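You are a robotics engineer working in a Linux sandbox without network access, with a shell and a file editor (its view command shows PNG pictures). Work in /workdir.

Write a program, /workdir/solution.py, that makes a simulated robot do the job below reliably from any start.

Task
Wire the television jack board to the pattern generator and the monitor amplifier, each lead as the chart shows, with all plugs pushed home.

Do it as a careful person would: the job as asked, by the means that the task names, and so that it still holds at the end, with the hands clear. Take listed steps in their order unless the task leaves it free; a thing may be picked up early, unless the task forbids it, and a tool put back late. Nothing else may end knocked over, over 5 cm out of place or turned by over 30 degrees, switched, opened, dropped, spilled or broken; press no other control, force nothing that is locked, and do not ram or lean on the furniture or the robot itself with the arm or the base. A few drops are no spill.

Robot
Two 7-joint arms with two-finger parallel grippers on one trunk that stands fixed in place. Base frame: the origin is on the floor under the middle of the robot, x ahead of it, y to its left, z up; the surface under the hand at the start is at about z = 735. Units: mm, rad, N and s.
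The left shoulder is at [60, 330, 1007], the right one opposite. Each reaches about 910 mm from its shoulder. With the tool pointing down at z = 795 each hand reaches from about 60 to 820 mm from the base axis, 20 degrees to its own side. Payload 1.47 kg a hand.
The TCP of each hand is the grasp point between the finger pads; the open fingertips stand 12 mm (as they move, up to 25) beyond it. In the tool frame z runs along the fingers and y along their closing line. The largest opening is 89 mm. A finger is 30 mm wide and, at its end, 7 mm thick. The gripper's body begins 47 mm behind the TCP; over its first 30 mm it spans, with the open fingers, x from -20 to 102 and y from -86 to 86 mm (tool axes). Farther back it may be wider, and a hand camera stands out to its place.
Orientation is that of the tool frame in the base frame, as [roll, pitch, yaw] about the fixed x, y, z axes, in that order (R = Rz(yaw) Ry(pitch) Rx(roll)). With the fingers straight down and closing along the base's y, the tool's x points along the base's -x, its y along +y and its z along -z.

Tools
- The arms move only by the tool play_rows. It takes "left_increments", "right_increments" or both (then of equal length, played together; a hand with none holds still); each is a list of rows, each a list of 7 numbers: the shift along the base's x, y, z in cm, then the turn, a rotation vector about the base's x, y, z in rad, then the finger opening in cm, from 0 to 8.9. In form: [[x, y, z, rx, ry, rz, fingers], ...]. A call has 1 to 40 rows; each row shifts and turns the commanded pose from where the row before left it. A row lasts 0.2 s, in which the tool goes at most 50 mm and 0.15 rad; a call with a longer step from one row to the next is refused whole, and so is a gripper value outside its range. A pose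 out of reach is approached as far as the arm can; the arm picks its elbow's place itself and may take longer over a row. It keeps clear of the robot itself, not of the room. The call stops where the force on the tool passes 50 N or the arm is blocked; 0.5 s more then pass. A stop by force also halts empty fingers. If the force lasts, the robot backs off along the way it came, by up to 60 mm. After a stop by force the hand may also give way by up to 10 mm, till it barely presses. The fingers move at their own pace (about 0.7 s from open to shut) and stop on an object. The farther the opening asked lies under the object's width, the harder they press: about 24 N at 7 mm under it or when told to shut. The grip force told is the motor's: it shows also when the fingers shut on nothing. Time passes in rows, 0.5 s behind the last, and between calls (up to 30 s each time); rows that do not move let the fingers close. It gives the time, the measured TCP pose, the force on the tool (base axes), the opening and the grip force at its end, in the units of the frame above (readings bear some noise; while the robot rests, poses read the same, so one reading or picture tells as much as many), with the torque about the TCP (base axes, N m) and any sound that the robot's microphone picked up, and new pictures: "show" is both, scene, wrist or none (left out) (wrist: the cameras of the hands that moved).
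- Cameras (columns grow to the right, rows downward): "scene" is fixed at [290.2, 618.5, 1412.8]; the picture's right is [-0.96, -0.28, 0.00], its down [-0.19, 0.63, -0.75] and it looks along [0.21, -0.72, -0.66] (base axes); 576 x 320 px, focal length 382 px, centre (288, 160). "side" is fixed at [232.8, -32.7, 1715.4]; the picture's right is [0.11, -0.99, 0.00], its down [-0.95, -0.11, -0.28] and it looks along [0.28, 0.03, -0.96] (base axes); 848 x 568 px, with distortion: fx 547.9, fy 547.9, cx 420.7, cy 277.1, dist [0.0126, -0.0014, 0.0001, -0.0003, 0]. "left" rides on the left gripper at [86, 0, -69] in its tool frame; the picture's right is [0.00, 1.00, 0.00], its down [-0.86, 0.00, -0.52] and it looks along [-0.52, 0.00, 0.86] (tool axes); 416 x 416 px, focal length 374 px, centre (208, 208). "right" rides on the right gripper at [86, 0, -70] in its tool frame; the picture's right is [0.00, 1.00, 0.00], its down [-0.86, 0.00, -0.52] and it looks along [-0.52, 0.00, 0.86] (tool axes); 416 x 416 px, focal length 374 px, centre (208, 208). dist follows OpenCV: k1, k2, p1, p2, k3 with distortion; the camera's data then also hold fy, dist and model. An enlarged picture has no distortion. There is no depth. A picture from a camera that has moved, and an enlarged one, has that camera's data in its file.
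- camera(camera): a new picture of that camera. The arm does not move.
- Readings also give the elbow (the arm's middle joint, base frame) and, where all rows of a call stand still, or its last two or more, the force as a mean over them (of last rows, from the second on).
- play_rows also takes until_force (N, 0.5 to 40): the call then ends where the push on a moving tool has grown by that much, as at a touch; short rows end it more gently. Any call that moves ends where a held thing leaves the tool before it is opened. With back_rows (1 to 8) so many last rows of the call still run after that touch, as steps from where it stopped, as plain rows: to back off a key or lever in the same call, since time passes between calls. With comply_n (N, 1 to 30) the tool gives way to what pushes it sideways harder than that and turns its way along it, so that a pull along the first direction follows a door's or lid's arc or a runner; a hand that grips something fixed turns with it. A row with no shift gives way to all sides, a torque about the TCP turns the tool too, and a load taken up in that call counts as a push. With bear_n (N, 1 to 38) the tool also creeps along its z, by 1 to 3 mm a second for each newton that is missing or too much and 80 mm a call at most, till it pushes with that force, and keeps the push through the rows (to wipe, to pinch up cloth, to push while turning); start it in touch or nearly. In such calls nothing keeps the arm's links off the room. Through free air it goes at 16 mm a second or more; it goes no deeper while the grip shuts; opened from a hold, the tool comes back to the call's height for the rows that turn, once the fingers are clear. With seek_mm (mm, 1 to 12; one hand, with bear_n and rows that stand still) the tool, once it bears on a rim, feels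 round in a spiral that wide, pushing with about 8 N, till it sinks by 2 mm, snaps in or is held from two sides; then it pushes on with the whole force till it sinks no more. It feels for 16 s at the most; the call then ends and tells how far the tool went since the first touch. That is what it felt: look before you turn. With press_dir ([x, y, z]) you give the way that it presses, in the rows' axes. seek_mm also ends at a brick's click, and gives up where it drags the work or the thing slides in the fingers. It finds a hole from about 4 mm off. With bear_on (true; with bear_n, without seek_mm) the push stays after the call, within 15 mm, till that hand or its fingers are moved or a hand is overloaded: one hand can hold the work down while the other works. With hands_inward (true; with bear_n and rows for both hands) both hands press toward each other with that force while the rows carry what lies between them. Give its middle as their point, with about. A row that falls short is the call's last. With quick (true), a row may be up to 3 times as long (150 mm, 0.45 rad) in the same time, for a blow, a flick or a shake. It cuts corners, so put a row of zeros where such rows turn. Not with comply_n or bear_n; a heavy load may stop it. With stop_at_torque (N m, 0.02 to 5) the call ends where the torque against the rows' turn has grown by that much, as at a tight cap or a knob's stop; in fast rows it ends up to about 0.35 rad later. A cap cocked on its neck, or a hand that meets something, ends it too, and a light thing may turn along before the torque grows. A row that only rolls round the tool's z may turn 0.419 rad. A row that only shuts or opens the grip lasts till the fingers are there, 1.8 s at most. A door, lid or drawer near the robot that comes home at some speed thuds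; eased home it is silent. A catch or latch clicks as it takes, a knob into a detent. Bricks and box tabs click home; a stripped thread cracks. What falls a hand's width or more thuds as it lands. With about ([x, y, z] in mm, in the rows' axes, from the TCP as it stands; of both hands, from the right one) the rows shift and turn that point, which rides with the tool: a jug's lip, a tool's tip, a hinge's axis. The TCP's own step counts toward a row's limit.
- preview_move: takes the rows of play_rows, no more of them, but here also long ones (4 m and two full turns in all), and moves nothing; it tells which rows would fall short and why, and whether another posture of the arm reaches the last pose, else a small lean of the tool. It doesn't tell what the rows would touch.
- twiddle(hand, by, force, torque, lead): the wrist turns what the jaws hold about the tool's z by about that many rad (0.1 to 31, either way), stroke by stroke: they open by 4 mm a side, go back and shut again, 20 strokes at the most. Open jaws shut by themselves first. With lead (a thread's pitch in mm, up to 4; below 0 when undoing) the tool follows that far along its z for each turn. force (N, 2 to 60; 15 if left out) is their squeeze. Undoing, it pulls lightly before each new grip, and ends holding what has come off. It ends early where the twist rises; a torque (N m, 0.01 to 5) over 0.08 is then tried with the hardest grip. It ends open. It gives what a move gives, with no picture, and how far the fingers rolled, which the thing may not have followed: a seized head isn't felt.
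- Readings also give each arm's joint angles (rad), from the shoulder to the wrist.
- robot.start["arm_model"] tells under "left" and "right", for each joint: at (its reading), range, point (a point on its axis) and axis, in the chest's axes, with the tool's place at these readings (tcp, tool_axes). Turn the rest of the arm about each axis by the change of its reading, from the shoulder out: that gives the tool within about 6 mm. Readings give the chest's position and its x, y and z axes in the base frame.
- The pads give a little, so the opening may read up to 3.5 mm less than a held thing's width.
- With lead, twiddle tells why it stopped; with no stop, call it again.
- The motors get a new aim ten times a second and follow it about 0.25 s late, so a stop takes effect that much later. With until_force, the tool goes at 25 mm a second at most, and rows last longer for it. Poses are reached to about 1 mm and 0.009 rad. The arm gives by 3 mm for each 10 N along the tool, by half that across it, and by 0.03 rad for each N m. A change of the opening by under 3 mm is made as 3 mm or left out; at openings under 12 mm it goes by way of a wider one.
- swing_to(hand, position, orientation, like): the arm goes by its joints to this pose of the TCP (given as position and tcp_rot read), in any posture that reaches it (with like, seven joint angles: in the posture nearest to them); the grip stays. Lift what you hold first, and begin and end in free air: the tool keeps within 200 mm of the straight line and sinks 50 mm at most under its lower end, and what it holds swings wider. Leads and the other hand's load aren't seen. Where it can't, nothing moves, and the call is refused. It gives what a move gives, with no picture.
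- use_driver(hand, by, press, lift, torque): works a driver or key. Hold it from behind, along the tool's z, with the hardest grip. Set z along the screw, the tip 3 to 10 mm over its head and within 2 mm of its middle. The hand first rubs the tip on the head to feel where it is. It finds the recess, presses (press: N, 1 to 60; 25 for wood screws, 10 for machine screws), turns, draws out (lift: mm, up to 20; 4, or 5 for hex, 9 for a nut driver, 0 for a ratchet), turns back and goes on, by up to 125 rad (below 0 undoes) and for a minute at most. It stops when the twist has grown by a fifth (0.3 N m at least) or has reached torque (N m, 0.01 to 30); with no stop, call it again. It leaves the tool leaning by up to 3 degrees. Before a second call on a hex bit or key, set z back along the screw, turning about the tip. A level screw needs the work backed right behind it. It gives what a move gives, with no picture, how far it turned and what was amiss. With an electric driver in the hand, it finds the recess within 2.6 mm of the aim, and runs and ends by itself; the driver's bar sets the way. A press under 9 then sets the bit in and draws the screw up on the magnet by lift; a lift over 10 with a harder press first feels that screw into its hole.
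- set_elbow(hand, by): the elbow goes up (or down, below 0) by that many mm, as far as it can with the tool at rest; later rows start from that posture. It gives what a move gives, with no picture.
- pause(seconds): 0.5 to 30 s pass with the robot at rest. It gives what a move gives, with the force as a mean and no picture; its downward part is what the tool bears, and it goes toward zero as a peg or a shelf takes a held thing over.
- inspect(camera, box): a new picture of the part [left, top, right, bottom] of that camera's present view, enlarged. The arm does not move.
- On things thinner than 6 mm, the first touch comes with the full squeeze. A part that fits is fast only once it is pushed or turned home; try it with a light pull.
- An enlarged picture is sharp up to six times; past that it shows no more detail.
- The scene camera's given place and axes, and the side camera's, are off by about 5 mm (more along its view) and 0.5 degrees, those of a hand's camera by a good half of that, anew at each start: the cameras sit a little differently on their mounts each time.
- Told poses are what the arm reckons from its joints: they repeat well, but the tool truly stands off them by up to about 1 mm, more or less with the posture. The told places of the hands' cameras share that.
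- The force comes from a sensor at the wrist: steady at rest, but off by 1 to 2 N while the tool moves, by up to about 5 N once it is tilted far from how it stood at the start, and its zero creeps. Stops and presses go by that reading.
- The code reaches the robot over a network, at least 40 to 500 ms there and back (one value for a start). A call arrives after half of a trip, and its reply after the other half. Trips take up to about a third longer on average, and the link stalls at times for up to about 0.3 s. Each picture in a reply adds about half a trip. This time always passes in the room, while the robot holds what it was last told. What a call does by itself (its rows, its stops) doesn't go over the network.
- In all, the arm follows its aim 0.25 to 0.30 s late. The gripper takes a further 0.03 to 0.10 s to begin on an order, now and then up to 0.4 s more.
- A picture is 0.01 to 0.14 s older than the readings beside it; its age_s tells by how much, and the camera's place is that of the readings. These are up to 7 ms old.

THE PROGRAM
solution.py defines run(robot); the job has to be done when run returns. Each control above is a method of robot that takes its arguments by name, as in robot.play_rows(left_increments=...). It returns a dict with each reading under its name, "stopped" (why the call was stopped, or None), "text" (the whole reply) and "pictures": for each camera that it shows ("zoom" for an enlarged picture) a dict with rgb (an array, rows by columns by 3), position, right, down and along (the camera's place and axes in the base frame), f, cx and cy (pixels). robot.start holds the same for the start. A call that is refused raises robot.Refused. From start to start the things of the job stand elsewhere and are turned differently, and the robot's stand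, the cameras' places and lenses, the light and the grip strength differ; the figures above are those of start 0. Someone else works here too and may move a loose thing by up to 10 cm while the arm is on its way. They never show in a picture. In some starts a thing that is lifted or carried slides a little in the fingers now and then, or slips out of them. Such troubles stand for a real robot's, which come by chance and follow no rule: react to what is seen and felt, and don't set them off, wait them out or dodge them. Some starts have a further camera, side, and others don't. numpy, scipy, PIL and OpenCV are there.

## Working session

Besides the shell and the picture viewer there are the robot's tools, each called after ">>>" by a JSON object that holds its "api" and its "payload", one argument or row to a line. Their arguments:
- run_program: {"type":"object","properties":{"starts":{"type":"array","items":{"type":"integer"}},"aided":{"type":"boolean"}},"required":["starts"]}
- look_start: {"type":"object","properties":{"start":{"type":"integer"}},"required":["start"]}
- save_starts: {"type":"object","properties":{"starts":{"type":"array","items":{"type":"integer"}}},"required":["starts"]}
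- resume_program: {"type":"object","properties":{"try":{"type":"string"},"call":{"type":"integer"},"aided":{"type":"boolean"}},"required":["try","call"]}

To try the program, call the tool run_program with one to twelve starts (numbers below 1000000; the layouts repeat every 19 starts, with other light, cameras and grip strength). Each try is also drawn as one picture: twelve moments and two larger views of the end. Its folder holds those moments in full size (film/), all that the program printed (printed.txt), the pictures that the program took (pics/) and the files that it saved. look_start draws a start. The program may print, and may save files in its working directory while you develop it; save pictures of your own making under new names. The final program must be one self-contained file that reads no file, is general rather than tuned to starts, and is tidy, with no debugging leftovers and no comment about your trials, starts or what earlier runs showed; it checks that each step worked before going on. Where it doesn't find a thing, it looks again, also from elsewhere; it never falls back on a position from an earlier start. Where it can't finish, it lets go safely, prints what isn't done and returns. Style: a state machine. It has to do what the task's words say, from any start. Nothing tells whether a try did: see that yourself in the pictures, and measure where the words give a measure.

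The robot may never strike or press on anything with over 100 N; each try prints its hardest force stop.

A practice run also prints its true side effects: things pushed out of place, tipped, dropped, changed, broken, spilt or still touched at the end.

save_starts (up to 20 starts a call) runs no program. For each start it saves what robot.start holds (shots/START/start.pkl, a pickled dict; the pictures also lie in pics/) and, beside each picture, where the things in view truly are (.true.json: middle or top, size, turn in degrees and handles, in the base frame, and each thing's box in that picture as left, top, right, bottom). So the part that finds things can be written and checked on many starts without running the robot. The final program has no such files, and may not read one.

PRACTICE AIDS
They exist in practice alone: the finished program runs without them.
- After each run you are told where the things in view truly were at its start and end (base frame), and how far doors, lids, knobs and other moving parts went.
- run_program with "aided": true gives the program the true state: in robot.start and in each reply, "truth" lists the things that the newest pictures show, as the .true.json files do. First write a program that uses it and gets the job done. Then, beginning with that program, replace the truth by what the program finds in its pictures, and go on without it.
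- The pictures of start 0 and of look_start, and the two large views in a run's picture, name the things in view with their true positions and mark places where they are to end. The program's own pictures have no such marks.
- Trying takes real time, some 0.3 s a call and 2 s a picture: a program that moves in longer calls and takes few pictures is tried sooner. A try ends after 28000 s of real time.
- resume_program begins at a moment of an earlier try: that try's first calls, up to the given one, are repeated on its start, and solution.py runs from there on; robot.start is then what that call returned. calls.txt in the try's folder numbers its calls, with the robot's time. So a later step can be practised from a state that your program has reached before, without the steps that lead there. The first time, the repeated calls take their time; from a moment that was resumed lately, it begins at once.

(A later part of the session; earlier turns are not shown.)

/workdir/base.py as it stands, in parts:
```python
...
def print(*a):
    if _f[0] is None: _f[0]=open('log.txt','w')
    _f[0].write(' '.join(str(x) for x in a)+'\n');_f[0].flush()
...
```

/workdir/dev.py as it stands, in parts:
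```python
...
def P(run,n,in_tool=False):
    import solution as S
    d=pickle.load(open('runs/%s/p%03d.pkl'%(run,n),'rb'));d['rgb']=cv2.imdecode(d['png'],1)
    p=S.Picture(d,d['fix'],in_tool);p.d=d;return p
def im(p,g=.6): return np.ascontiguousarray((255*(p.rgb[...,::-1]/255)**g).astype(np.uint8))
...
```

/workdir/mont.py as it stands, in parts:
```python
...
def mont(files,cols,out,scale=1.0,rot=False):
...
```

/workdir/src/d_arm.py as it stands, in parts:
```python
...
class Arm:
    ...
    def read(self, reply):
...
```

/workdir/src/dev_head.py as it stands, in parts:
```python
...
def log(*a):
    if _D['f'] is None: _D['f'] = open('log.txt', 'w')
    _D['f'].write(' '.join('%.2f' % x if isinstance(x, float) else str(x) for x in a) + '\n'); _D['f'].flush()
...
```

```bash
cd /workdir && cat src/b_pic.py src/c_see.py
```

```text
# ---------------------------------------------------------------- pictures and outline fitting

class Picture:
    """A hand camera's picture with its corrected pinhole model, in the base frame or the tool frame."""

    def __init__(self, data, mount_error, in_tool=False):
        self.rgb = np.asarray(data["rgb"], np.float32)
        self.smooth = cv2.GaussianBlur(self.rgb, (0, 0), 1.2)
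        self.size = np.array(self.rgb.shape[1::-1])
        self.f = float(data["f"])
        self.centre = np.array([data["cx"], data["cy"]], float) - 0.5
        self.told_origin = CAMERA_PLACE if in_tool else np.array(data["position"], float)
        self.told_axes = CAMERA_AXES if in_tool else np.array([data["right"], data["down"], data["along"]], float)
        self.correct(mount_error)

    def correct(self, mount_error):
        self.origin = self.told_origin + mount_error[:3] @ self.told_axes
        self.axes = Rotation.from_rotvec(mount_error[3:6]).as_matrix() @ self.told_axes

    def project(self, points):
        local = (np.asarray(points, float) - self.origin) @ self.axes.T
        return self.centre + self.f * local[..., :2] / np.maximum(local[..., 2:], 1e-3)

    def on_level(self, pixel, height):
        """Where the ray through a pixel meets a level plane."""
        ray = np.append((np.asarray(pixel, float) - self.centre) / self.f, 1.0) @ self.axes
        return self.origin + ray * (height - self.origin[2]) / min(ray[2], -1e-3)

    def scale(self, point):
        """Pixels per mm at a point."""
        return self.f / max((point - self.origin) @ self.axes[2], 20.0)

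    def inside(self, pixels, margin=2):
        return np.all((pixels >= margin) & (pixels <= self.size - 1 - margin), axis=-1)

    def sample(self, pixels, image=None):
        pixels = np.clip(np.asarray(pixels, np.float32), -1e4, 1e4)
        grid = pixels if pixels.ndim == 3 else pixels.reshape(1, -1, 2)
        values = cv2.remap(self.smooth if image is None else image, grid, None, cv2.INTER_LINEAR,
                           borderMode=cv2.BORDER_REPLICATE)
        return values.reshape(pixels.shape[:-1] + values.shape[2:])

    def trace(self, points, tangents):
        """An outline's pixels, with its direction and its normal at each."""
        at = self.project(points)
        along = unit(self.project(points + 0.05 * tangents) - at)
        return at, along, along[:, ::-1] * [1, -1]


def best_shift(picture, outline, reach):
    """The shift across the view, within reach, that lays an outline on the strongest edges, and its score."""
    points, tangents, seen = outline
    at, _, normal = picture.trace(points, tangents)
    seen = seen & picture.inside(at)
    if seen.sum() < 10:
        return np.zeros(3), 0.0
    at, normal = at[seen], normal[seen]
    scale = picture.scale(points.mean(axis=0))
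    step = max(max(0.2, reach / 20) * scale, 0.7)
    image = cv2.GaussianBlur(picture.rgb, (0, 0), max(step, 1.0))
    steps = step * np.arange(-int(reach * scale / step), int(reach * scale / step) + 1)
    shifts = np.stack(np.meshgrid(steps, steps), axis=-1).reshape(-1, 1, 2)
    slope = picture.sample(at + shifts + step * normal, image) - picture.sample(at + shifts - step * normal, image)
    score = np.sqrt(np.linalg.norm(slope, axis=2)).mean(axis=1)
    return shifts[np.argmax(score), 0] @ picture.axes[:2] / scale, score.max()


def find_edges(picture, outline, reach):
    """For each point of an outline the nearest clear edge across it: pixel, normal (mm per pixel), weight."""
    points, tangents, seen = outline
    at, along, normal = picture.trace(points, tangents)
    scale = picture.scale(points.mean(axis=0))
    span = max(reach * scale, 2.5)
    steps = np.arange(-np.ceil(span) - 1, np.ceil(span) + 1.1, 0.5)
    line = at[:, None] + steps[:, None] * normal[:, None]
    profile = sum(picture.sample(line + k * along[:, None]) for k in (-2, 0, 2)) / 3
    slope = np.linalg.norm(profile[:, 2:] - profile[:, :-2], axis=2)
    steps = steps[1:-1]
    peaks = (slope[:, 1:-1] >= slope[:, 2:]) & (slope[:, 1:-1] > slope[:, :-2])
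    best = 1 + np.argmax(peaks * np.sqrt(slope[:, 1:-1]) * np.exp(-0.5 * (steps[1:-1] / span) ** 2), axis=1)
    low, top, high = (slope[np.arange(len(at)), best + k] for k in (-1, 0, 1))
    offset = steps[best] + 0.25 * np.clip((low - high) / np.minimum(low - 2 * top + high, -1e-6), -1, 1)
    seen = seen & picture.inside(at, 4)
    weight = seen * peaks.any(axis=1) * np.clip((top - 1.0) / 4.0, 0, 1)
    return at + offset[:, None] * normal, normal / scale, weight, seen


def fit_edges(outline, start, spread, pictures, reaches, prior=None):
    """Fits the values of outline(values, picture) to the pictures; also gives the share of it that lies on edges."""
    values, spread = np.array(start, float), np.array(spread, float)
    prior = values.copy() if prior is None else np.array(prior, float)
    for reach in reaches:
        edges = [find_edges(picture, outline(values, picture), reach) for picture in pictures]
        weight, seen = (np.concatenate([edge[k] for edge in edges]) for k in (2, 3))

        def misfit(trial):
            return np.concatenate([((picture.project(outline(trial, picture)[0]) - edge[0]) * edge[1]).sum(axis=1)
                                   for picture, edge in zip(pictures, edges)])

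        error = misfit(values)
        jacobian = np.stack([(misfit(values + 0.01 * step) - error) / 0.01 for step in np.diag(spread)], axis=1)
        change = np.zeros(len(values))
        for width in reach * np.array([1.0, 0.5, 0.35, 0.35]):
            trust = weight / (1 + ((error + jacobian @ change) / width) ** 2) ** 2 / 0.15 ** 2
            change = -np.linalg.solve(jacobian.T @ (jacobian * trust[:, None]) + np.eye(len(values)),
                                      jacobian.T @ (trust * error) + (values - prior) / spread)
        values = values + change * spread
        error = error + jacobian @ change
    return values, np.sum((np.abs(error) < 0.22) & (weight > 0.1)) / max(seen.sum(), 1)


def join(parts):
    """One outline (points, tangents, seen) from several."""
    return tuple(np.concatenate(column) for column in zip(*parts))


def ring(centre, axis, radius, angles):
    side = unit(np.array([-axis[1], axis[0], 0.0]))
    top = np.cross(axis, side)
    cos, sin = np.cos(angles)[:, None], np.sin(angles)[:, None]
    return centre + radius * (cos * top + sin * side), cos * side - sin * top, np.ones(len(angles), bool)


def finger_outline(gap, reach, side):
    ends = (FINGER_EDGES + [0.0, gap / 2, reach]) * [1, side, 1]
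    return join([(np.linspace(a, b, 10), np.tile(unit(b - a), (10, 1)), np.ones(10, bool)) for a, b in ends])


def socket_outline(mouth, axis, eye):
    """The coloured flange, less what the barrel hides, and the three circles of the barrel's face."""
    angles = np.linspace(0, 2 * np.pi, 56, endpoint=False)
    points, tangents, _ = ring(mouth + SOCKET_LENGTH * axis, axis, FLANGE_RADIUS, angles)
    rays = eye - points
    crossing = points - rays * (SOCKET_LENGTH / (rays @ axis))[:, None]
    flange = points, tangents, np.linalg.norm(crossing - mouth, axis=1) > 5.2
    return join([flange] + [ring(mouth, axis, radius, angles[::2]) for radius in (4.12, 3.0, 1.72)])


def plug_outline(front, axis, eye, gripped=False):
    """The edges of a plug's metal shell, body and boot; front is the middle of the shell's rim."""
    ahead = (eye - front) @ axis
    radial = eye - front - ahead * axis
    distance = np.linalg.norm(radial)
    near = radial / distance
    across = np.cross(axis, near)

    def arc(place, radius, half, count):
        angles = np.linspace(-half, half, count)[:, None]
        return (front + place * axis + radius * (np.cos(angles) * near + np.sin(angles) * across),
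                np.cos(angles) * across - np.sin(angles) * near, np.ones(count, bool))

    def flanks(a, b, count):
        place, radius = np.linspace(a, b, count).T[:, :, None]
        slope = (b[1] - a[1]) / (b[0] - a[0])
        cos = np.clip((a[1] + slope * (ahead - a[0])) / distance, -0.95, 0.95)
        outward = [cos * near + sign * np.sqrt(1 - cos * cos) * across for sign in (-1, 1)]
        return join([(front + place * axis + radius * out, np.tile(unit(axis + slope * out), (count, 1)),
                      np.ones(count, bool)) for out in outward])

    parts = [arc(0.0, 5.35, 1.3, 14), flanks((-1, 5.35), (-6, 5.35), 4), arc(-8.74, 6.13, 1.1, 14),
             arc(-28.67, 6.35, 1.1, 12), flanks((-32, 4.69), (-43, 3.0), 10), arc(-PLUG_LENGTH, 2.85, 1.3, 8)]
    return join(parts if gripped else parts + [flanks((-11, PLUG_RADIUS), (-28, 6.35), 12)])


# ---------------------------------------------------------------- sockets

class SocketRow:
    """Three sockets side by side. middle is the mouth of the middle one, yaw the way that a plug goes in."""

    def __init__(self, middle, yaw, pitch, rings):
        self.middle, self.yaw, self.pitch = np.array(middle, float), float(yaw), pitch
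        self.rings = rings
        self.panel_shade = 0.0

    def mouth(self, slot):
        return self.middle + slot * self.pitch * left_of(self.yaw)

    def outline(self, values, picture):
        return join([socket_outline(values[:3] + slot * self.pitch * left_of(values[3]), heading(values[3]),
                                    picture.origin) for slot in (-1, 0, 1)])

    def fitted(self, pictures, reach, depths=(0.0,), turns=(0.0,)):
        """This row fitted to pictures, and how well it fits. The first picture is searched for it."""
        ray = unit(self.middle - pictures[0].origin)
        starts = [np.append(self.middle + depth * ray, self.yaw + turn) for depth in depths for turn in turns]
        trials = [(best_shift(pictures[0], self.outline(start, pictures[0]), reach), start) for start in starts]
        (shift, _), start = max(trials, key=lambda trial: trial[0][1])
        values, quality = fit_edges(self.outline, start + np.append(shift, 0.0), [8, 8, 8, 0.1], pictures,
                                    [1.5, 1.0, 0.7, 0.5, 0.3])
        return SocketRow(values[:3], values[3], self.pitch, self.rings), quality

    def flange_colour(self, picture, slot, radius=6.6):
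        points = ring(self.mouth(slot) + SOCKET_LENGTH * heading(self.yaw), heading(self.yaw), radius,
                      np.linspace(-1.5, 1.5, 15))[0]
        return np.median(picture.sample(picture.project(points)), axis=0) + 6.0


def ring_colour(rgb):
    red, blue = np.log(rgb[0] / rgb[1]), np.log(rgb[2] / rgb[1])
    return "red" if red > 0.65 else "yellow" if blue < -0.65 else "white"


def round_spots(picture, image):
    """Places at the sockets' level where an image has a lone spot of a flange's size."""
    scale = picture.scale(picture.on_level(picture.size / 2, ROUGH_SOCKET_Z))
    strength = cv2.GaussianBlur(np.clip(image / np.median(picture.rgb), 0, 2), (0, 0), 3.5 * scale)
    peaks = (strength == cv2.dilate(strength, np.ones((13, 13), np.uint8))) & (strength > 0.12)
    spots = []
    for row, column in np.argwhere(peaks):
        place = picture.on_level((column, row), ROUGH_SOCKET_Z)
        around = ring(place, heading(0.0), 16.0, np.linspace(0, 2 * np.pi, 24, endpoint=False))[0]
        if picture.sample(picture.project(around), strength).max() < 0.75 * strength[row, column]:
            spots.append(place)
    return spots


def guess_socket_rows(picture):
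    """Rows that a wide picture suggests: a red, a yellow and a white spot in line at a socket's pitch."""
    red, green, blue = picture.rgb.transpose(2, 0, 1)
    reds = round_spots(picture, red - 1.3 * np.maximum(green, blue))
    yellows = round_spots(picture, np.minimum(red, green) - 1.2 * blue)
    rows = []
    for red_spot, yellow_spot in itertools.product(reds, yellows):
        for white_spot in ((red_spot + yellow_spot) / 2, 2 * red_spot - yellow_spot, 2 * yellow_spot - red_spot):
            spots = sorted(zip((red_spot, yellow_spot, white_spot), ("red", "yellow", "white")), key=lambda s: s[0][1])
            span = spots[2][0] - spots[0][0]
            yaw, pitch = np.arctan2(-span[0], span[1]), np.linalg.norm(span) / 2
            white, yellow = picture.sample(picture.project([white_spot, yellow_spot])) + 6.0
            if 23 < pitch < 38 and abs(yaw) < 0.7 and ring_colour(white) == "white" and white[1] > 0.7 * yellow[1]:
                rings = {colour: slot for slot, (_, colour) in zip((-1, 0, 1), spots)}
                rows.append(SocketRow(spots[1][0] - 6.0 * heading(yaw), yaw, pitch, rings))
    return rows


def confirm_socket_row(guess, picture):
    """The guessed row fitted to an enlarged picture, or None where that shows no such sockets."""
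    fits = []
    for pitch in (BOARD_PITCH, BOX_PITCH):
        middle = picture.origin + (guess.middle - picture.origin) * pitch / guess.pitch
        depths = np.linalg.norm(middle - picture.origin) * np.linspace(-0.06, 0.06, 5)
        row = SocketRow(middle, guess.yaw, pitch, guess.rings)
        row, _ = row.fitted([picture], 8.0, depths, np.linspace(-0.12, 0.12, 5))
        fits.append(row.fitted([picture], 2.0))
    row, quality = max(fits, key=lambda fit: fit[1])
    log('row', guess.middle, guess.pitch, '->', row.middle, row.yaw, row.pitch, [round(f[1], 2) for f in fits])  # DEV
    if quality < 0.45 or any(ring_colour(row.flange_colour(picture, slot)) != name for name, slot in row.rings.items()):
        return None
    white = row.rings["white"]
    row.panel_shade = row.flange_colour(picture, white, 11.0)[1] / row.flange_colour(picture, white)[1]
    return row


def name_socket_rows(rows):
    """Tells the rows apart: the board has the two close-set ones, inputs on the left; the generator is the pale box."""
    board = sorted((row for row in rows if row.pitch == BOARD_PITCH), key=lambda row: -row.middle[1])
    boxes = sorted((row for row in rows if row.pitch == BOX_PITCH), key=lambda row: -row.panel_shade)
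    if len(board) != 2 or len(boxes) != 2:
        return None
    return {"GENERATOR": boxes[0], "AV IN": board[0], "AV OUT": board[1], "MONITOR": boxes[1]}


# ---------------------------------------------------------------- leads on the mat

class Plug:
    """A plug by the middle of its body and the way that it points."""

    def __init__(self, colour, middle, yaw, pitch=0.0, score=0.0):
        self.colour, self.middle, self.yaw = colour, np.array(middle, float), wrap(float(yaw))
        self.pitch, self.score = float(pitch), score

    def at(self, place):
        return self.middle + (BODY_MIDDLE - place) * heading(self.yaw, self.pitch)


def patch(along, across):
    """Sample points on both sides of an axis."""
    return np.array([(a, side * b) for a in along for b in across for side in (-1, 1)], float)


def laid_out(points, middle, yaw):
    """Sample points (along, across) placed at one or many middles."""
    return np.asarray(middle)[..., None, :2] + points @ np.array([heading(yaw)[:2], left_of(yaw)[:2]])


class TopView:
    """The mat from above at a millimetre a cell: how much of each cell has each lead's colour."""

    BODY = patch(range(-8, 9, 4), (1.5, 4.2))
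    BOOT = np.vstack([patch((-13, -17), (2.5,)), patch((-21,), (1.2,))])
    CORD = patch((-28, -33), (0.3,))
    BESIDE = np.vstack([patch(range(-8, 9, 8), (9.5,)), patch((-18, -23), (6.8,)), patch((-29,), (5.5,))])
    SHELL = patch((13, 17), (2.0,))
    AHEAD = patch((23, 28, 33), (1.2,))

    def __init__(self, pictures, centre, half, height):
        self.corner, self.height = np.asarray(centre[:2]) - half, height
        x, y = np.meshgrid(*(self.corner[k] + np.arange(2 * half[k]) for k in (0, 1)))
        self.cells = np.stack([x, y, np.full_like(x, height)], axis=-1)
        self.shares = {name: np.zeros(x.shape, np.float32) for name in LEADS + ("mat",)}
        nearest = np.full(x.shape, np.inf)
        for picture in pictures:
            pixels = picture.project(self.cells)
            column, row = np.moveaxis(pixels / picture.size - 0.5, -1, 0)
            behind_fingers = (row > 0.1) & (np.abs(column) > 0.25)
            seen = picture.inside(pixels) & ~behind_fingers
            blur = max(0.6, 0.5 * picture.scale(np.append(centre[:2], height)))
            shares = self.classify(picture.sample(pixels, cv2.GaussianBlur(picture.rgb, (0, 0), blur)), seen)
            distance = np.where(seen, np.abs(pixels - picture.size / 2).max(axis=-1), np.inf)
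            for name, share in shares.items():
                self.shares[name][distance < nearest] = share[distance < nearest]
            nearest = np.minimum(nearest, distance)
        self.shares["lead"] = sum(self.shares[name] for name in LEADS)

    @staticmethod
    def classify(rgb, seen):
        logs = np.log(rgb + 6.0)
        hue, light = logs[..., ::2] - logs[..., 1:2], logs[..., 1]
        mat = seen & (np.abs(hue - [-0.15, -0.2]).max(axis=-1) < 0.16)
        if mat.sum() < 200:
            return {}
        hue = hue - np.median(hue[mat], axis=0)
        mat = (seen & (np.linalg.norm(hue, axis=-1) < 0.08)).astype(np.float32)
        weight = cv2.blur(mat, (61, 61)) + 1e-4
        hue = hue - cv2.blur(hue * mat[..., None], (61, 61)) / weight[..., None]
        light = light - (cv2.blur(light * mat, (61, 61)) + 1e-4 * np.median(light[seen])) / weight
        known = np.array(list(HUES.values()))
        kind = np.argmax(hue @ unit(known).T, axis=-1)
        amount = (hue * known[kind]).sum(axis=-1) / (known[kind] ** 2).sum(axis=-1)
        shares = {name: (kind == k) * np.clip((amount - 0.25) / 0.4, 0, 1) for k, name in enumerate(HUES)}
        neutral = shares["grey"] * (amount < 2.5) * (light > -1.0)
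        shares["white"] = neutral * np.clip((light - 0.08) / 0.12, 0, 1)
        shares["grey"] = neutral - shares["white"]
        shares["mat"] = 1 - sum(shares.values()) - (light <= -1.0)
        del shares["wood"]
        return shares

    def share(self, name, points):
        grid = (points - self.corner).astype(np.float32)
        values = cv2.remap(self.shares[name], grid.reshape(-1, grid.shape[-2], 2), None, cv2.INTER_LINEAR)
        return values.reshape(grid.shape[:-1])

    def plug_score(self, colour, middles, yaw):
        def mean(points, name=colour):
            return self.share(name, laid_out(points, middles, yaw)).mean(axis=-1)

        def filled(points):
            return 0.6 * mean(points) + 0.4 * mean(points, "lead")

        shell = 0.1 * (mean(self.SHELL, "lead") - 1) if colour == "grey" else -0.25 * mean(self.SHELL)
        return (0.65 * filled(self.BODY) + 0.25 * filled(self.BOOT) + 0.1 * filled(self.CORD)
                - 0.6 * mean(self.BESIDE) - 0.25 * mean(self.AHEAD) + shell)

    def plugs(self, colour, allowed):
        """The plugs of a colour whose middles lie where allowed(points) holds, the clearest first."""
        thick = cv2.GaussianBlur(self.shares[colour], (0, 0), 4.0)
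        peaks = (thick == cv2.dilate(thick, np.ones((13, 13), np.uint8))) & (thick > 0.45)
        shifts = np.array(list(itertools.product(np.arange(-10.5, 11, 1.5), repeat=2)))
        found = []
        for peak in self.cells[peaks]:
            if not allowed(peak):
                continue
            yaws = np.arange(-np.pi, np.pi, np.pi / 30)
            scores = np.array([self.plug_score(colour, peak[:2] + shifts, yaw) for yaw in yaws])
            turn, shift = np.unravel_index(np.argmax(scores), scores.shape)
            found.append(Plug(colour, peak + np.append(shifts[shift], 0.0), yaws[turn], score=scores.max()))
        plugs = []
        for plug in sorted(found, key=lambda plug: -plug.score):
            if plug.score > 0.62 and all(gap_to_plug(plug.middle, other) > 9 for other in plugs):
                plugs.append(plug)
        return plugs

    def follow_cord(self, plug, length):
        """Places along the cord behind a plug, 4 mm apart, each with the yaw that leads on to the plug."""
        place, yaw = plug.at(PLUG_LENGTH), plug.yaw
        behind = patch((-3, -6, -9, -13), (0.6,))
        path = []
        for _ in range(int(length / 4)):
            turns = np.linspace(-0.45, 0.45, 13)
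            shares = np.array([self.share(plug.colour, laid_out(behind, place, yaw + turn)).mean() for turn in turns])
            if shares.max() < 0.2:
                break
            yaw += turns[np.argmax(shares - 0.3 * np.abs(turns))]
            place = place - 4 * heading(yaw)
            path.append((place, yaw))
        return path


def gap_to_segment(points, a, b):
    """Distance seen from above."""
    offset, span = np.asarray(points)[..., :2] - a[:2], b[:2] - a[:2]
    share = np.clip(offset @ span / (span @ span), 0, 1)
    return np.linalg.norm(offset - share[..., None] * span, axis=-1)


def gap_to_plug(points, plug):
    return gap_to_segment(points, plug.at(0.0), plug.at(PLUG_LENGTH))


def plug_pose_outline(values, picture):
    axis = heading(values[3], values[4])
    return plug_outline(values[:3] + BODY_MIDDLE * axis, axis, picture.origin)


def fit_lying_plug(plug, pictures):
    """A plug that was seen from above, fitted to close pictures from two sides, and how well it fits."""
    start = np.append(plug.middle, [plug.yaw, 0.0])
    matrix, target = np.zeros((3, 3)), np.zeros(3)
    for picture in pictures:
        seen_at = plug.middle + best_shift(picture, plug_pose_outline(start, picture), 4.5)[0]
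        ray = unit(seen_at - picture.origin)
        across = np.eye(3) - np.outer(ray, ray)
        matrix, target = matrix + across, target + across @ seen_at
    start[:3] = np.linalg.solve(matrix + 0.002 * np.eye(3), target + 0.002 * plug.middle)
    values, quality = fit_edges(plug_pose_outline, start, [3, 3, 3, 0.1, 0.1], pictures, [1.5, 1.0, 0.7, 0.5, 0.35])
    return Plug(plug.colour, values[:3], values[3], values[4]), quality


def fit_held_plug(front, picture):
    """Where the front of a gripped plug is in the tool frame, how far the plug is pitched, and how well it fits."""
    def outline(values, view):
        return plug_outline(values[:3], FINGERS_DOWN @ heading(0.0, values[3]), view.origin, gripped=True)

    start = np.append(front + best_shift(picture, outline(np.append(front, 0.0), picture), 3.0)[0], 0.0)
    values, quality = fit_edges(outline, start, [0.1, 0.1, 0.1, 0.03], [picture], [1.0, 0.6, 0.4])
    log('held', front, '->', values[:3], values[3] * 57.3, quality)  # DEV
    return values[:3], values[3], quality


def fit_socket(mouth, yaw, picture, filled=False):
    """A socket's mouth by its upper part, which shows over a held or a seated plug, and how well it fits."""
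    def outline(values, view):
        points, tangents, seen = socket_outline(values, heading(yaw), view.origin)
        ahead, left, up = np.array([heading(yaw), left_of(yaw), UP]) @ (points - values).T
        return points, tangents, seen & (up > -2.0) & (ahead > 1.0 if filled else np.abs(left) < 5.5)

    seen_at = mouth + best_shift(picture, outline(mouth, picture), 2.5)[0]
    ray = seen_at - picture.origin
    start = seen_at + ray * ((mouth - seen_at) @ heading(yaw)) / (ray @ heading(yaw))
    return fit_edges(outline, seen_at if filled else start, [0.1, 0.1, 0.1], [picture], [0.5, 0.3])


def fit_seated_plug(mouth, yaw, picture):
    """How deep a plug's shell is on a socket, and how well a plug fits there."""
    def outline(values, view):
        return plug_outline(values, heading(yaw), view.origin)

    mouth0 = mouth  # DEV
    mouth, _ = fit_socket(mouth, yaw, picture, filled=True)
    log("flange", mouth - mouth0, _)  # DEV
    fronts = [mouth + depth * heading(yaw) for depth in np.arange(-3.0, HOME_DEPTH + 1, 2.0)]
    (shift, _), front = max(((best_shift(picture, outline(front, picture), 1.6), front) for front in fronts),
                            key=lambda trial: trial[0][1])
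    front, quality = fit_edges(outline, front + shift, [0.1, 0.1, 0.1], [picture], [0.8, 0.5, 0.35])
    return (picture.on_level(picture.project(front), mouth[2]) - mouth) @ heading(yaw), quality
```

```bash
cd /workdir && cat src/d_arm.py src/f_bench.py
```

```text
# ---------------------------------------------------------------- one arm

class Arm:
    """Moves one hand and takes its pictures. Its poses agree with the told places of its camera."""

    def __init__(self, robot, hand):
        self.robot, self.hand = robot, hand
        self.mount_error = np.zeros(6)
        self.side = 1 if hand == "left" else -1
        self.shoulder = np.array([60.0, 330.0 * self.side])
        self.opening = WIDE_OPEN
        self.socket_rows = {}
        self.offset, self.twist = np.zeros(3), np.eye(3)
        self.read(robot.start)
        self.frame = robot.start["pictures"][hand]
        self.match_camera(self.frame)
        self.read(robot.start)

    def read(self, reply):
        self.reply = reply
        self.position = np.array(reply[self.hand + "_position"], float) + self.offset
        self.rotation = Rotation.from_euler("xyz", reply[self.hand + "_tcp_rot"]).as_matrix() @ self.twist
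        self.force = np.array(reply[self.hand + "_wrist_force"], float)
        self.width = float(reply[self.hand + "_grip_width"])
        self.stopped = reply.get("stopped")
        self.heard = str(reply.get("heard"))

    def match_camera(self, data):
        axes = np.array([data["right"], data["down"], data["along"]], float)
        rotation = Rotation.from_matrix(axes.T @ CAMERA_AXES).as_matrix()
        self.offset = np.array(data["position"], float) - rotation @ CAMERA_PLACE - self.position
        self.twist = self.rotation.T @ rotation

    def rows(self, shift, turn=(0, 0, 0), step=40.0):
        count = int(max(1, np.ceil(np.linalg.norm(shift) / step), np.ceil(np.linalg.norm(turn) / 0.13)))
        row = [float(v) / count / 10 for v in shift] + [float(v) / count for v in turn] + [self.opening / 10]
        return [row] * count

    def play(self, rows, **options):
        for first in range(0, len(rows), 40):
            self.read(self.robot.play_rows(**{self.hand + "_increments": rows[first:first + 40]}, **options))
            log(self.hand[0], 't=%.1f' % self.reply['t'], self.position.round(1), (Rotation.from_matrix(self.rotation @ FINGERS_DOWN).as_euler('ZYX') * 57.3).round(1), 'F', self.force, 'T', self.reply[self.hand + '_ft_torque'], 'w', self.width, self.reply[self.hand + '_grasp_force'], (self.stopped or '')[:90], {k: v for k, v in self.reply.items() if not k.startswith(('left', 'right', 'chest', 'stopped')) and k not in ('t', 'text', 'pictures', 'truth')} or '')  # DEV
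            if self.stopped:
                return False
        return True

    def move(self, position, rotation=None, step=40.0, **options):
        turn = np.zeros(3) if rotation is None else Rotation.from_matrix(rotation @ self.rotation.T).as_rotvec()
        arrived = self.play(self.rows(np.asarray(position, float) - self.position, turn, step), **options)
        if not arrived or np.linalg.norm(self.position - position) > 8.0:
            raise Setback("the %s hand did not get to its place" % self.hand)

    def swing(self, position, rotation):
        """Goes to a place in free air with the elbow on top: that posture reaches farthest, and repeats."""
        ahead, left = position[:2] - self.shoulder
        inward = float(np.arctan2(-self.side * left, ahead))
        angles = Rotation.from_matrix(rotation @ self.twist.T).as_euler("xyz")
        try:
            self.read(self.robot.swing_to(hand=self.hand, position=(position - self.offset).tolist(),
                                          orientation=angles.tolist(), like=[inward, 0.3, 0.0, 1.8, 0.0, 1.2, -2.6]))
            log('swing', self.hand, self.reply['t'], self.position, self.reply[self.hand + '_joint angles'], self.stopped)  # DEV
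        except self.robot.Refused:
            import sys; log('REFUSED swing', sys.exc_info()[1])  # DEV
            self.move(position, rotation)

    def settle(self, position, rotation, tolerance=0.5):
        """Takes out what is left of the error after a move."""
        for gain in (1.0, 0.7, 0.6):
            error = position - self.position
            turn = Rotation.from_matrix(rotation @ self.rotation.T).as_rotvec()
            turn *= np.linalg.norm(turn) > 0.008
            if np.linalg.norm(error) < tolerance and not turn.any():
                return
            self.play(self.rows(gain * error, gain * turn))

    def holds_plug(self):
        return -0.4 < self.width - 2 * PLUG_RADIUS < 1.2

    def stretch(self, point):
        return np.linalg.norm(point[..., :2] - self.shoulder, axis=-1)

    def can_turn(self, yaw):
        return -0.6 < wrap(yaw) * self.side < 2.0

    def shift(self, by, step=40.0, **options):
        return self.play(self.rows(np.asarray(by, float), step=step), **options)

    def grip(self, opening):
        self.opening = float(opening)
        return self.play(self.rows(np.zeros(3)) * 2)

    def look(self):
        reply = self.robot.camera(camera=self.hand)
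        keep(self, reply["pictures"][self.hand], reply)  # DEV
        return Picture(reply["pictures"][self.hand], self.mount_error)

    def zoom(self, point, half, in_tool=False):
        """An enlarged picture that reaches half (mm) to each side of a point."""
        local = np.asarray(point, float) if in_tool else self.rotation.T @ (point - self.position)
        view = Picture(self.frame, self.mount_error, in_tool=True)
        half = int(np.clip(half * view.scale(local), view.size[0] / 11.5, view.size.min() / 2))
        column, row = (int(v) for v in np.clip(view.project(local), half, view.size - half))
        reply = self.robot.inspect(camera=self.hand, box=[column - half, row - half, column + half, row + half])
        keep(self, reply["pictures"]["zoom"], reply)  # DEV
        return Picture(reply["pictures"]["zoom"], self.mount_error, in_tool)

    def calibrate(self):
        """Finds how the camera truly sits from the outline of the fingers at two openings."""
        pictures, stance = [], {}
        error = np.zeros(6)
        for opening, (gap, reach) in FINGER_STANCES.items():
            self.grip(opening)
            if not pictures:
                whole = self.zoom([0, 0, 0], 200, in_tool=True)
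                points, tangents, seen = join([finger_outline(gap, reach, side) for side in (-1, 1)])
                trials = [(best_shift(whole, (points + depth * whole.axes[2], tangents, seen), 9.0), depth)
                          for depth in np.arange(-13.5, 14, 1.5)]
                (shift, _), depth = max(trials, key=lambda trial: trial[0][1])
                error[:3] = self.mount_error[:3] - whole.axes @ shift - [0, 0, depth]
                self.mount_error = error
            for side in (-1, 1):
                pictures.append(self.zoom([2, side * (gap / 2 + 5), reach - 7], 22, in_tool=True))
                stance[pictures[-1]] = finger_outline(gap, reach, side)

        def outline(values, picture):
            picture.correct(values)
            return stance[picture]

        self.mount_error, quality = fit_edges(outline, error, [3, 3, 5, 0.005, 0.005, 0.005], pictures,
                                              [1.5, 1.0, 0.6, 0.4, 0.3], prior=np.zeros(6))
        log('calib', self.hand, self.mount_error * [1, 1, 1, 1e3, 1e3, 1e3], quality)  # DEV
        return quality > 0.7


# ---------------------------------------------------------------- the bench and the order of work

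Plan = collections.namedtuple("Plan", "cost moves lanes on_top")


class Planner:
    """Orders the work so that cords neither hang over waiting plugs nor hook round each other.

    It reckons with lanes, the places across the bench, of the leads' ends: plugs on the mat and filled sockets.
    on_top holds the pairs of leads of which the first has been laid across the second.
    """

    def __init__(self, wiring, socket_lanes):
        self.wiring, self.socket_lanes, self.on_top = wiring, socket_lanes, frozenset()
        self.final_spans = self.spans(socket_lanes)

    def spans(self, lanes):
        spans = collections.defaultdict(list)
        for end, lane in lanes.items():
            spans[self.wiring.get(end) or end.colour].append(lane)
        return spans

    def cover(self, lane, sockets, spans=None):
        """How much the cords, which veer toward their other ends, hang over a lane on their way down from sockets."""
        total = 0.0
        for socket in sockets:
            span, start = (spans or self.final_spans)[self.wiring[socket]], self.socket_lanes[socket]
            veer = 0.3 * (sum(span) / len(span) - start)
            total += min(max(24 + abs(veer) - abs(lane - start - veer), 0.0) / 15, 1.0)
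        return total

    def start(self, plugs, filled):
        return Plan(0.0, (), {**plugs, **{socket: self.socket_lanes[socket] for socket in filled}}, self.on_top)

    def move(self, plan, plug, socket, lane):
        """A plan with one more move: a plug into a socket, or (with None for it) to another lane on the mat."""
        spans, lanes, on_top = self.spans(plan.lanes), dict(plan.lanes), set(plan.on_top)
        start = lanes.pop(plug)
        cost = 3 * self.cover(start, lanes.keys() & self.wiring.keys(), spans) + (socket is None)
        cost += sum(((lanes[end] - lane) / 260) ** 6 for end in lanes
                    if end not in self.wiring and end.colour == plug.colour)
        for colour, span in spans.items():
            crossed = sum((other - start) * (other - lane) < 0 for other in span) if colour != plug.colour else 0
            cost += 0.6 * (crossed > 0 and min(span) < start < max(span))
            if crossed == 1:
                cost += 4.0 * ((colour, plug.colour) in on_top)
                on_top.add((plug.colour, colour))
        lanes[socket or plug] = lane
        return Plan(plan.cost + cost, plan.moves + ((plug, socket, lane),), lanes, frozenset(on_top))

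    def fillings(self, plan, plug, socket):
        """The plans that go on to fill a socket: at once, or after laying aside a plug that its cord would cover."""
        direct = self.move(plan, plug, socket, self.socket_lanes[socket])
        yield direct
        spans, filled = self.spans(direct.lanes), direct.lanes.keys() & self.wiring.keys()
        waiting = {end: lane for end, lane in plan.lanes.items() if end not in self.wiring}
        for other, start in waiting.items():
            if other is not plug and self.cover(start, [socket], spans) > 0.3:
                free = [lane for lane in start + np.arange(-96, 97, 8) if self.cover(lane, filled, spans) < 0.05
                        and all(abs(lane - waiting[end]) > 34 for end in waiting if end is not other)]
                if free:
                    lane = min(free, key=lambda lane: abs(lane - start) / 100 + self.cover(lane, SOCKETS))
                    yield self.move(self.move(plan, other, None, lane), plug, socket, self.socket_lanes[socket])

    def outlook(self, plan):
        spans, filled = self.spans(plan.lanes), plan.lanes.keys() & self.wiring.keys()
        return plan.cost + 2 * sum(self.cover(plan.lanes[plug], filled, spans) for plug in plan.lanes.keys() - filled)

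    def best_plan(self, plugs, filled):
        """A beam search over the orders in which the plugs, given with their lanes, can fill the empty sockets."""
        plans = [self.start(plugs, filled)]
        for _ in plugs:
            longer = []
            for plan, (socket, lane) in itertools.product(plans, self.socket_lanes.items()):
                ends = [plug for plug in plugs if plug in plan.lanes and plug.colour == self.wiring[socket]]
                if ends and socket not in plan.lanes:
                    longer += self.fillings(plan, min(ends, key=lambda plug: abs(plan.lanes[plug] - lane)), socket)
            cheapest = {}
            for plan in sorted(longer, key=lambda plan: plan.cost):
                cheapest.setdefault((frozenset(plan.lanes.items()), plan.on_top), plan)
            plans = sorted(cheapest.values(), key=self.outlook)[:60]
        return plans[0]


class Bench:
    """Where the sockets are, which of them are filled, and what room that leaves on the mat."""

    FINGERS = patch((-16, -8, 0, 8, 16), (10, 17))
    GRIPPER = patch((-102, 20), (60,))
    ROOM = patch(range(-32, 29, 4), range(1, 28, 2))

    def __init__(self, rows):
        self.rows, self.filled = rows, set()
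        self.yaw = np.mean([row.yaw for row in rows.values()])
        self.ahead, self.left = heading(self.yaw), left_of(self.yaw)
        self.origin = np.mean([row.middle for row in rows.values()], axis=0) - SOCKET_HEIGHT * UP

    def point(self, back, left, up):
        return self.origin - back * self.ahead + left * self.left + up * UP

    def over(self, point, up):
        return np.array([point[0], point[1], self.origin[2] + up])

    def room_ahead(self, points):
        """How far points lie before the foremost sockets."""
        return min(row.middle @ self.ahead for row in self.rows.values()) - points[..., :2] @ self.ahead[:2]

    def slot(self, socket):
        return self.rows[socket[0]].rings[RING_COLOURS[socket[1]]]

    def mouth(self, socket):
        return self.rows[socket[0]].mouth(self.slot(socket))

    def overhang(self, points, socket):
        """How much the cord from a socket would be in the way of picking up a plug there, from 0 to 4."""
        gap = gap_to_segment(points, self.mouth(socket), self.mouth(socket) - 140 * self.ahead)
        return np.clip((30 - gap) / 10, 0, 2) ** 2

    def hand_fits(self, place, yaw, loose):
        """Whether the fingers can go down to the mat there without meeting the boxes or other plugs."""
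        fingers = laid_out(self.FINGERS, place, yaw)
        seated = [Plug(None, self.mouth(socket) - (BODY_MIDDLE - HOME_DEPTH) * self.ahead, self.yaw)
                  for socket in self.filled]
        return (self.room_ahead(laid_out(self.GRIPPER, place, yaw)).min() > -3 and self.room_ahead(fingers).min() > 12
                and all(gap_to_plug(fingers, plug).min() > 8 for plug in loose)
                and all(gap_to_plug(fingers, plug).min() > 11 for plug in seated))

    def lane(self, point):
        return float((point - self.origin) @ self.left)

    def free_spot(self, view, plug, others, arms, goal):
        """A place on the mat for a plug: bare, in reach of the arms, clear of cords to come, and near the goal."""
        spots = np.array([self.point(back, left, PLUG_RADIUS) for back in range(66, 150, 12)
                          for left in range(-340, 341, 4)])
        room = laid_out(self.ROOM, spots, self.yaw)
        cost = 20 * (1 - view.share("mat", room) - 0.8 * view.share(plug.colour, room)).mean(axis=1)
        cost += sum(self.overhang(spots, socket) for socket in self.filled)
        cost += sum(10.0 * (gap_to_plug(room, other).min(axis=1) < 7) for other in others)
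        cost += sum(100.0 * (arm.stretch(spots) > ARM_REACH - 15) for arm in arms)
        return spots[np.argmin(cost + np.linalg.norm(spots - goal, axis=1) / 40)]
```

```bash
cd /workdir && cat dev.py mont.py rep.py sl.sh ed.py && ls runs runs/012_start2 | head -60; grep -n -A6 "== read_chart" runs/012_start2/log.txt | cut -c1-200
```

```text
import numpy as np,cv2,pickle
from scipy.spatial.transform import Rotation as Rot
from mont import mont
np.set_printoptions(precision=2,suppress=True,linewidth=180)
def L(f): return list(pickle.load(open(f,'rb'))['pictures'].values())[0]
def ray(p,u,v):
    d=p['along']+p['right']*(u-p['cx'])/p['f']+p['down']*(v-p['cy'])/p['f'];return d/np.linalg.norm(d)
def tri(obs):
    A=np.zeros((3,3));b=np.zeros(3)
    for p,u,v in obs:
        d=ray(p,u,v);M=np.eye(3)-np.outer(d,d);A+=M;b+=M@p['position']
    return np.linalg.solve(A,b)
def proj(p,X):
    d=np.array(X)-p['position'];z=d@p['along']
    return np.stack([p['cx']+p['f']*(d@p['right'])/z,p['cy']+p['f']*(d@p['down'])/z],-1)
def P(run,n,in_tool=False):
    import solution as S
    d=pickle.load(open('runs/%s/p%03d.pkl'%(run,n),'rb'));d['rgb']=cv2.imdecode(d['png'],1)
    p=S.Picture(d,d['fix'],in_tool);p.d=d;return p
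def im(p,g=.6): return np.ascontiguousarray((255*(p.rgb[...,::-1]/255)**g).astype(np.uint8))
def dots(i,p,o,c=(255,0,255)):
    for u,s in zip(p.project(o[0]),o[2]):
        if s and p.inside(u): cv2.circle(i,tuple(int(round(a)) for a in u),1,c,-1)
    return i
import sys,cv2,numpy as np
def mont(files,cols,out,scale=1.0,rot=False):
    ims=[cv2.imread(f) if isinstance(f,str) else f for f in files]
    ims=[cv2.resize(i,None,fx=scale,fy=scale,interpolation=cv2.INTER_AREA if scale<1 else cv2.INTER_CUBIC) for i in ims]
    if rot: ims=[i[::-1,::-1] for i in ims]
    h=max(i.shape[0] for i in ims);w=max(i.shape[1] for i in ims)
    rows=(len(ims)+cols-1)//cols
    M=np.zeros((rows*h,cols*w,3),np.uint8)
    for k,i in enumerate(ims): M[k//cols*h:k//cols*h+i.shape[0],k%cols*w:k%cols*w+i.shape[1]]=i
    cv2.imwrite(out,M)
if __name__=='__main__':
    mont(sys.argv[4:],int(sys.argv[2]),sys.argv[1],float(sys.argv[3]))
import sys,re,glob,numpy as np
for d in sorted(glob.glob('runs/%s*'%sys.argv[1])):
    L=open(d+'/log.txt').read().splitlines()
    num=lambda s:[float(x) for x in re.findall(r'-?\d+\.?\d*',s)]
    J=np.array([num(l)[-2:] for l in L if l.startswith('JUDGE')] or [[0,0]])
    q=lambda k:min([num(l)[-1] for l in L if l.startswith(k)] or [0])
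    g=[float(m.group(1)) for l in L for m in [re.search(r' w 13\.\d+ (\d+\.\d+)',l)] if m]
    F=max([np.linalg.norm(num(m.group(1))) for l in L for m in [re.search(r' F \[(.*?)\]',l)] if m])
    n=lambda k:sum(k in l for l in L)
    print(d[5:],'grip %.1f Fmax %.0f'%(np.median(g or [0]),F),'picks',n('== pick'),'lay',n('== lay_down'),'draw',n('== draw'),'snap',n("'snap'"),'pop',n('pop'),'press',n('PRESSED'),'judge %.1f..%.1f q%.2f'%(J[:,0].min(),J[:,0].max(),J[:,1].min()),'q lying %.2f held %.2f ahead %.2f calib %.2f'%(q('lying'),q('held'),q('ahead'),q('calib')))
    k=0
    for i,l in enumerate(L):
        if l.startswith(('SETBACK','DRAW','REFUSED')) or (l.startswith('INSERTED') and ('(0, 0)' not in l or 'False False' in l)) or (l.startswith('PRESSED') and '(True' not in l) or ('heard' in l and "'snap'" not in l):
            k+=1
            if k<9: print('    ',i+1,l[:110] if 'heard' not in l else l[:40]+l[l.index('{'):])
#!/bin/bash
sed -n "$2p" /workdir/runs/$1/log.txt | sed 's/T \[[^]]*\]//; s/  */ /g' | cut -c1-${3:-170}
def sub(f,a,b):
    f='src/'+f;s=open(f).read();assert s.count(a)==1,(f,a,s.count(a));open(f,'w').write(s.replace(a,b))
def between(f,a,b,new):
    f='src/'+f;s=open(f).read();i=s.index(a);j=s.index(b,i) if b else len(s);open(f,'w').write(s[:i]+new+s[j:])
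runs:
002_start0
003_start0
003_start2
003_start5
004_start0
005_start0
006_start0
007_start0
008_start0
009_start0
010_start0
010_start1
010_start2
010_start3
011_start2
012_start2
012_start4
012_start5
012_start6
012_start7
012_start8

runs/012_start2:
calls.txt
film
film.png
log.txt
p000.pkl
p001.pkl
p002.pkl
p003.pkl
p004.pkl
p005.pkl
p006.pkl
p007.pkl
p008.pkl
p009.pkl
p010.pkl
p011.pkl
p012.pkl
p013.pkl
p014.pkl
p015.pkl
p016.pkl
p017.pkl
p018.pkl
p019.pkl
p020.pkl
p021.pkl
p022.pkl
p023.pkl
p024.pkl
p025.pkl
p026.pkl
p027.pkl
p028.pkl
p029.pkl
p030.pkl
p031.pkl
48:== read_chart
49-r t=56.6 [ 329.6 -430.7 1018.8] [-0.2 -0.  -0. ] F [-0.1  0.1 -0.1] T [-0.02, 0.0, 0.0] w 88.80 0.10  
50-swing left 59.10 [ 573.25   29.2  1017.32] [0.264, 0.45, 0.365, 1.326, -0.157, 1.396, -2.517] None
51-l t=61.5 [ 553.8   60.2 1076.4] [ -0.2 -48.5  -0. ] F [ 0.  -0.3 -0.1] T [0.03, -0.01, 0.03] w 88.80 0.10  
52-   pic 23
53-== measure_sockets
54-swing left 64.20 [ 573.85   28.8  1016.52] [0.26, 0.45, 0.368, 1.332, -0.159, 1.389, -2.522] None
```

View /workdir/start0/pics/000_side.png

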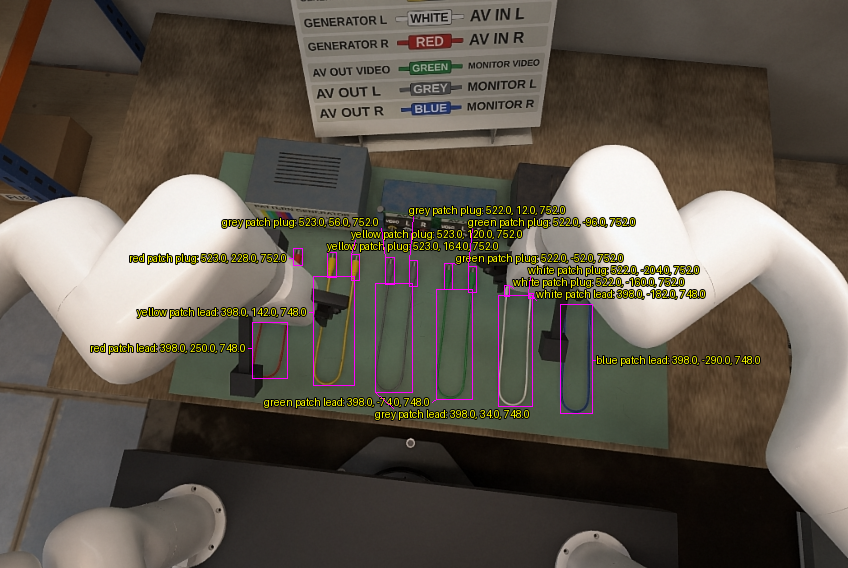

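```bash
cd /workdir && cat > t_ch.py <<'E'
import glob,re
from dev import *
def charts():
    out=[]
    for d in sorted(glob.glob('runs/01*')):
        L=open(d+'/log.txt').read().splitlines()
        if '== read_chart' not in L: continue
        i=L.index('== read_chart')
        n=[int(l.split()[1]) for l in L[i:i+12] if l.startswith('   pic')][0]
        out.append((d[5:],P(d[5:],n)))
    return out
if __name__=='__main__':
    C=charts();print([c[0] for c in C])
    mont([im(p,.8) for _,p in C][:12],4,'v/a.png',1.0,True)
E
python3 t_ch.py; python3 -c "
import PIL;print(PIL.__version__)
from PIL import ImageFont
f=ImageFont.load_default(30);print(f,f.getname())
import cv2;print(cv2.__version__)"; fc-list | head
```

```text
['010_start0', '010_start1', '010_start2', '010_start3', '012_start2', '012_start4', '012_start5', '012_start6', '012_start7', '012_start8']
12.3.0
<PIL.ImageFont.FreeTypeFont object at 0x7fe8ad109d30> ('Aileron', 'Regular')
4.12.0bash: fc-list: command not found
```

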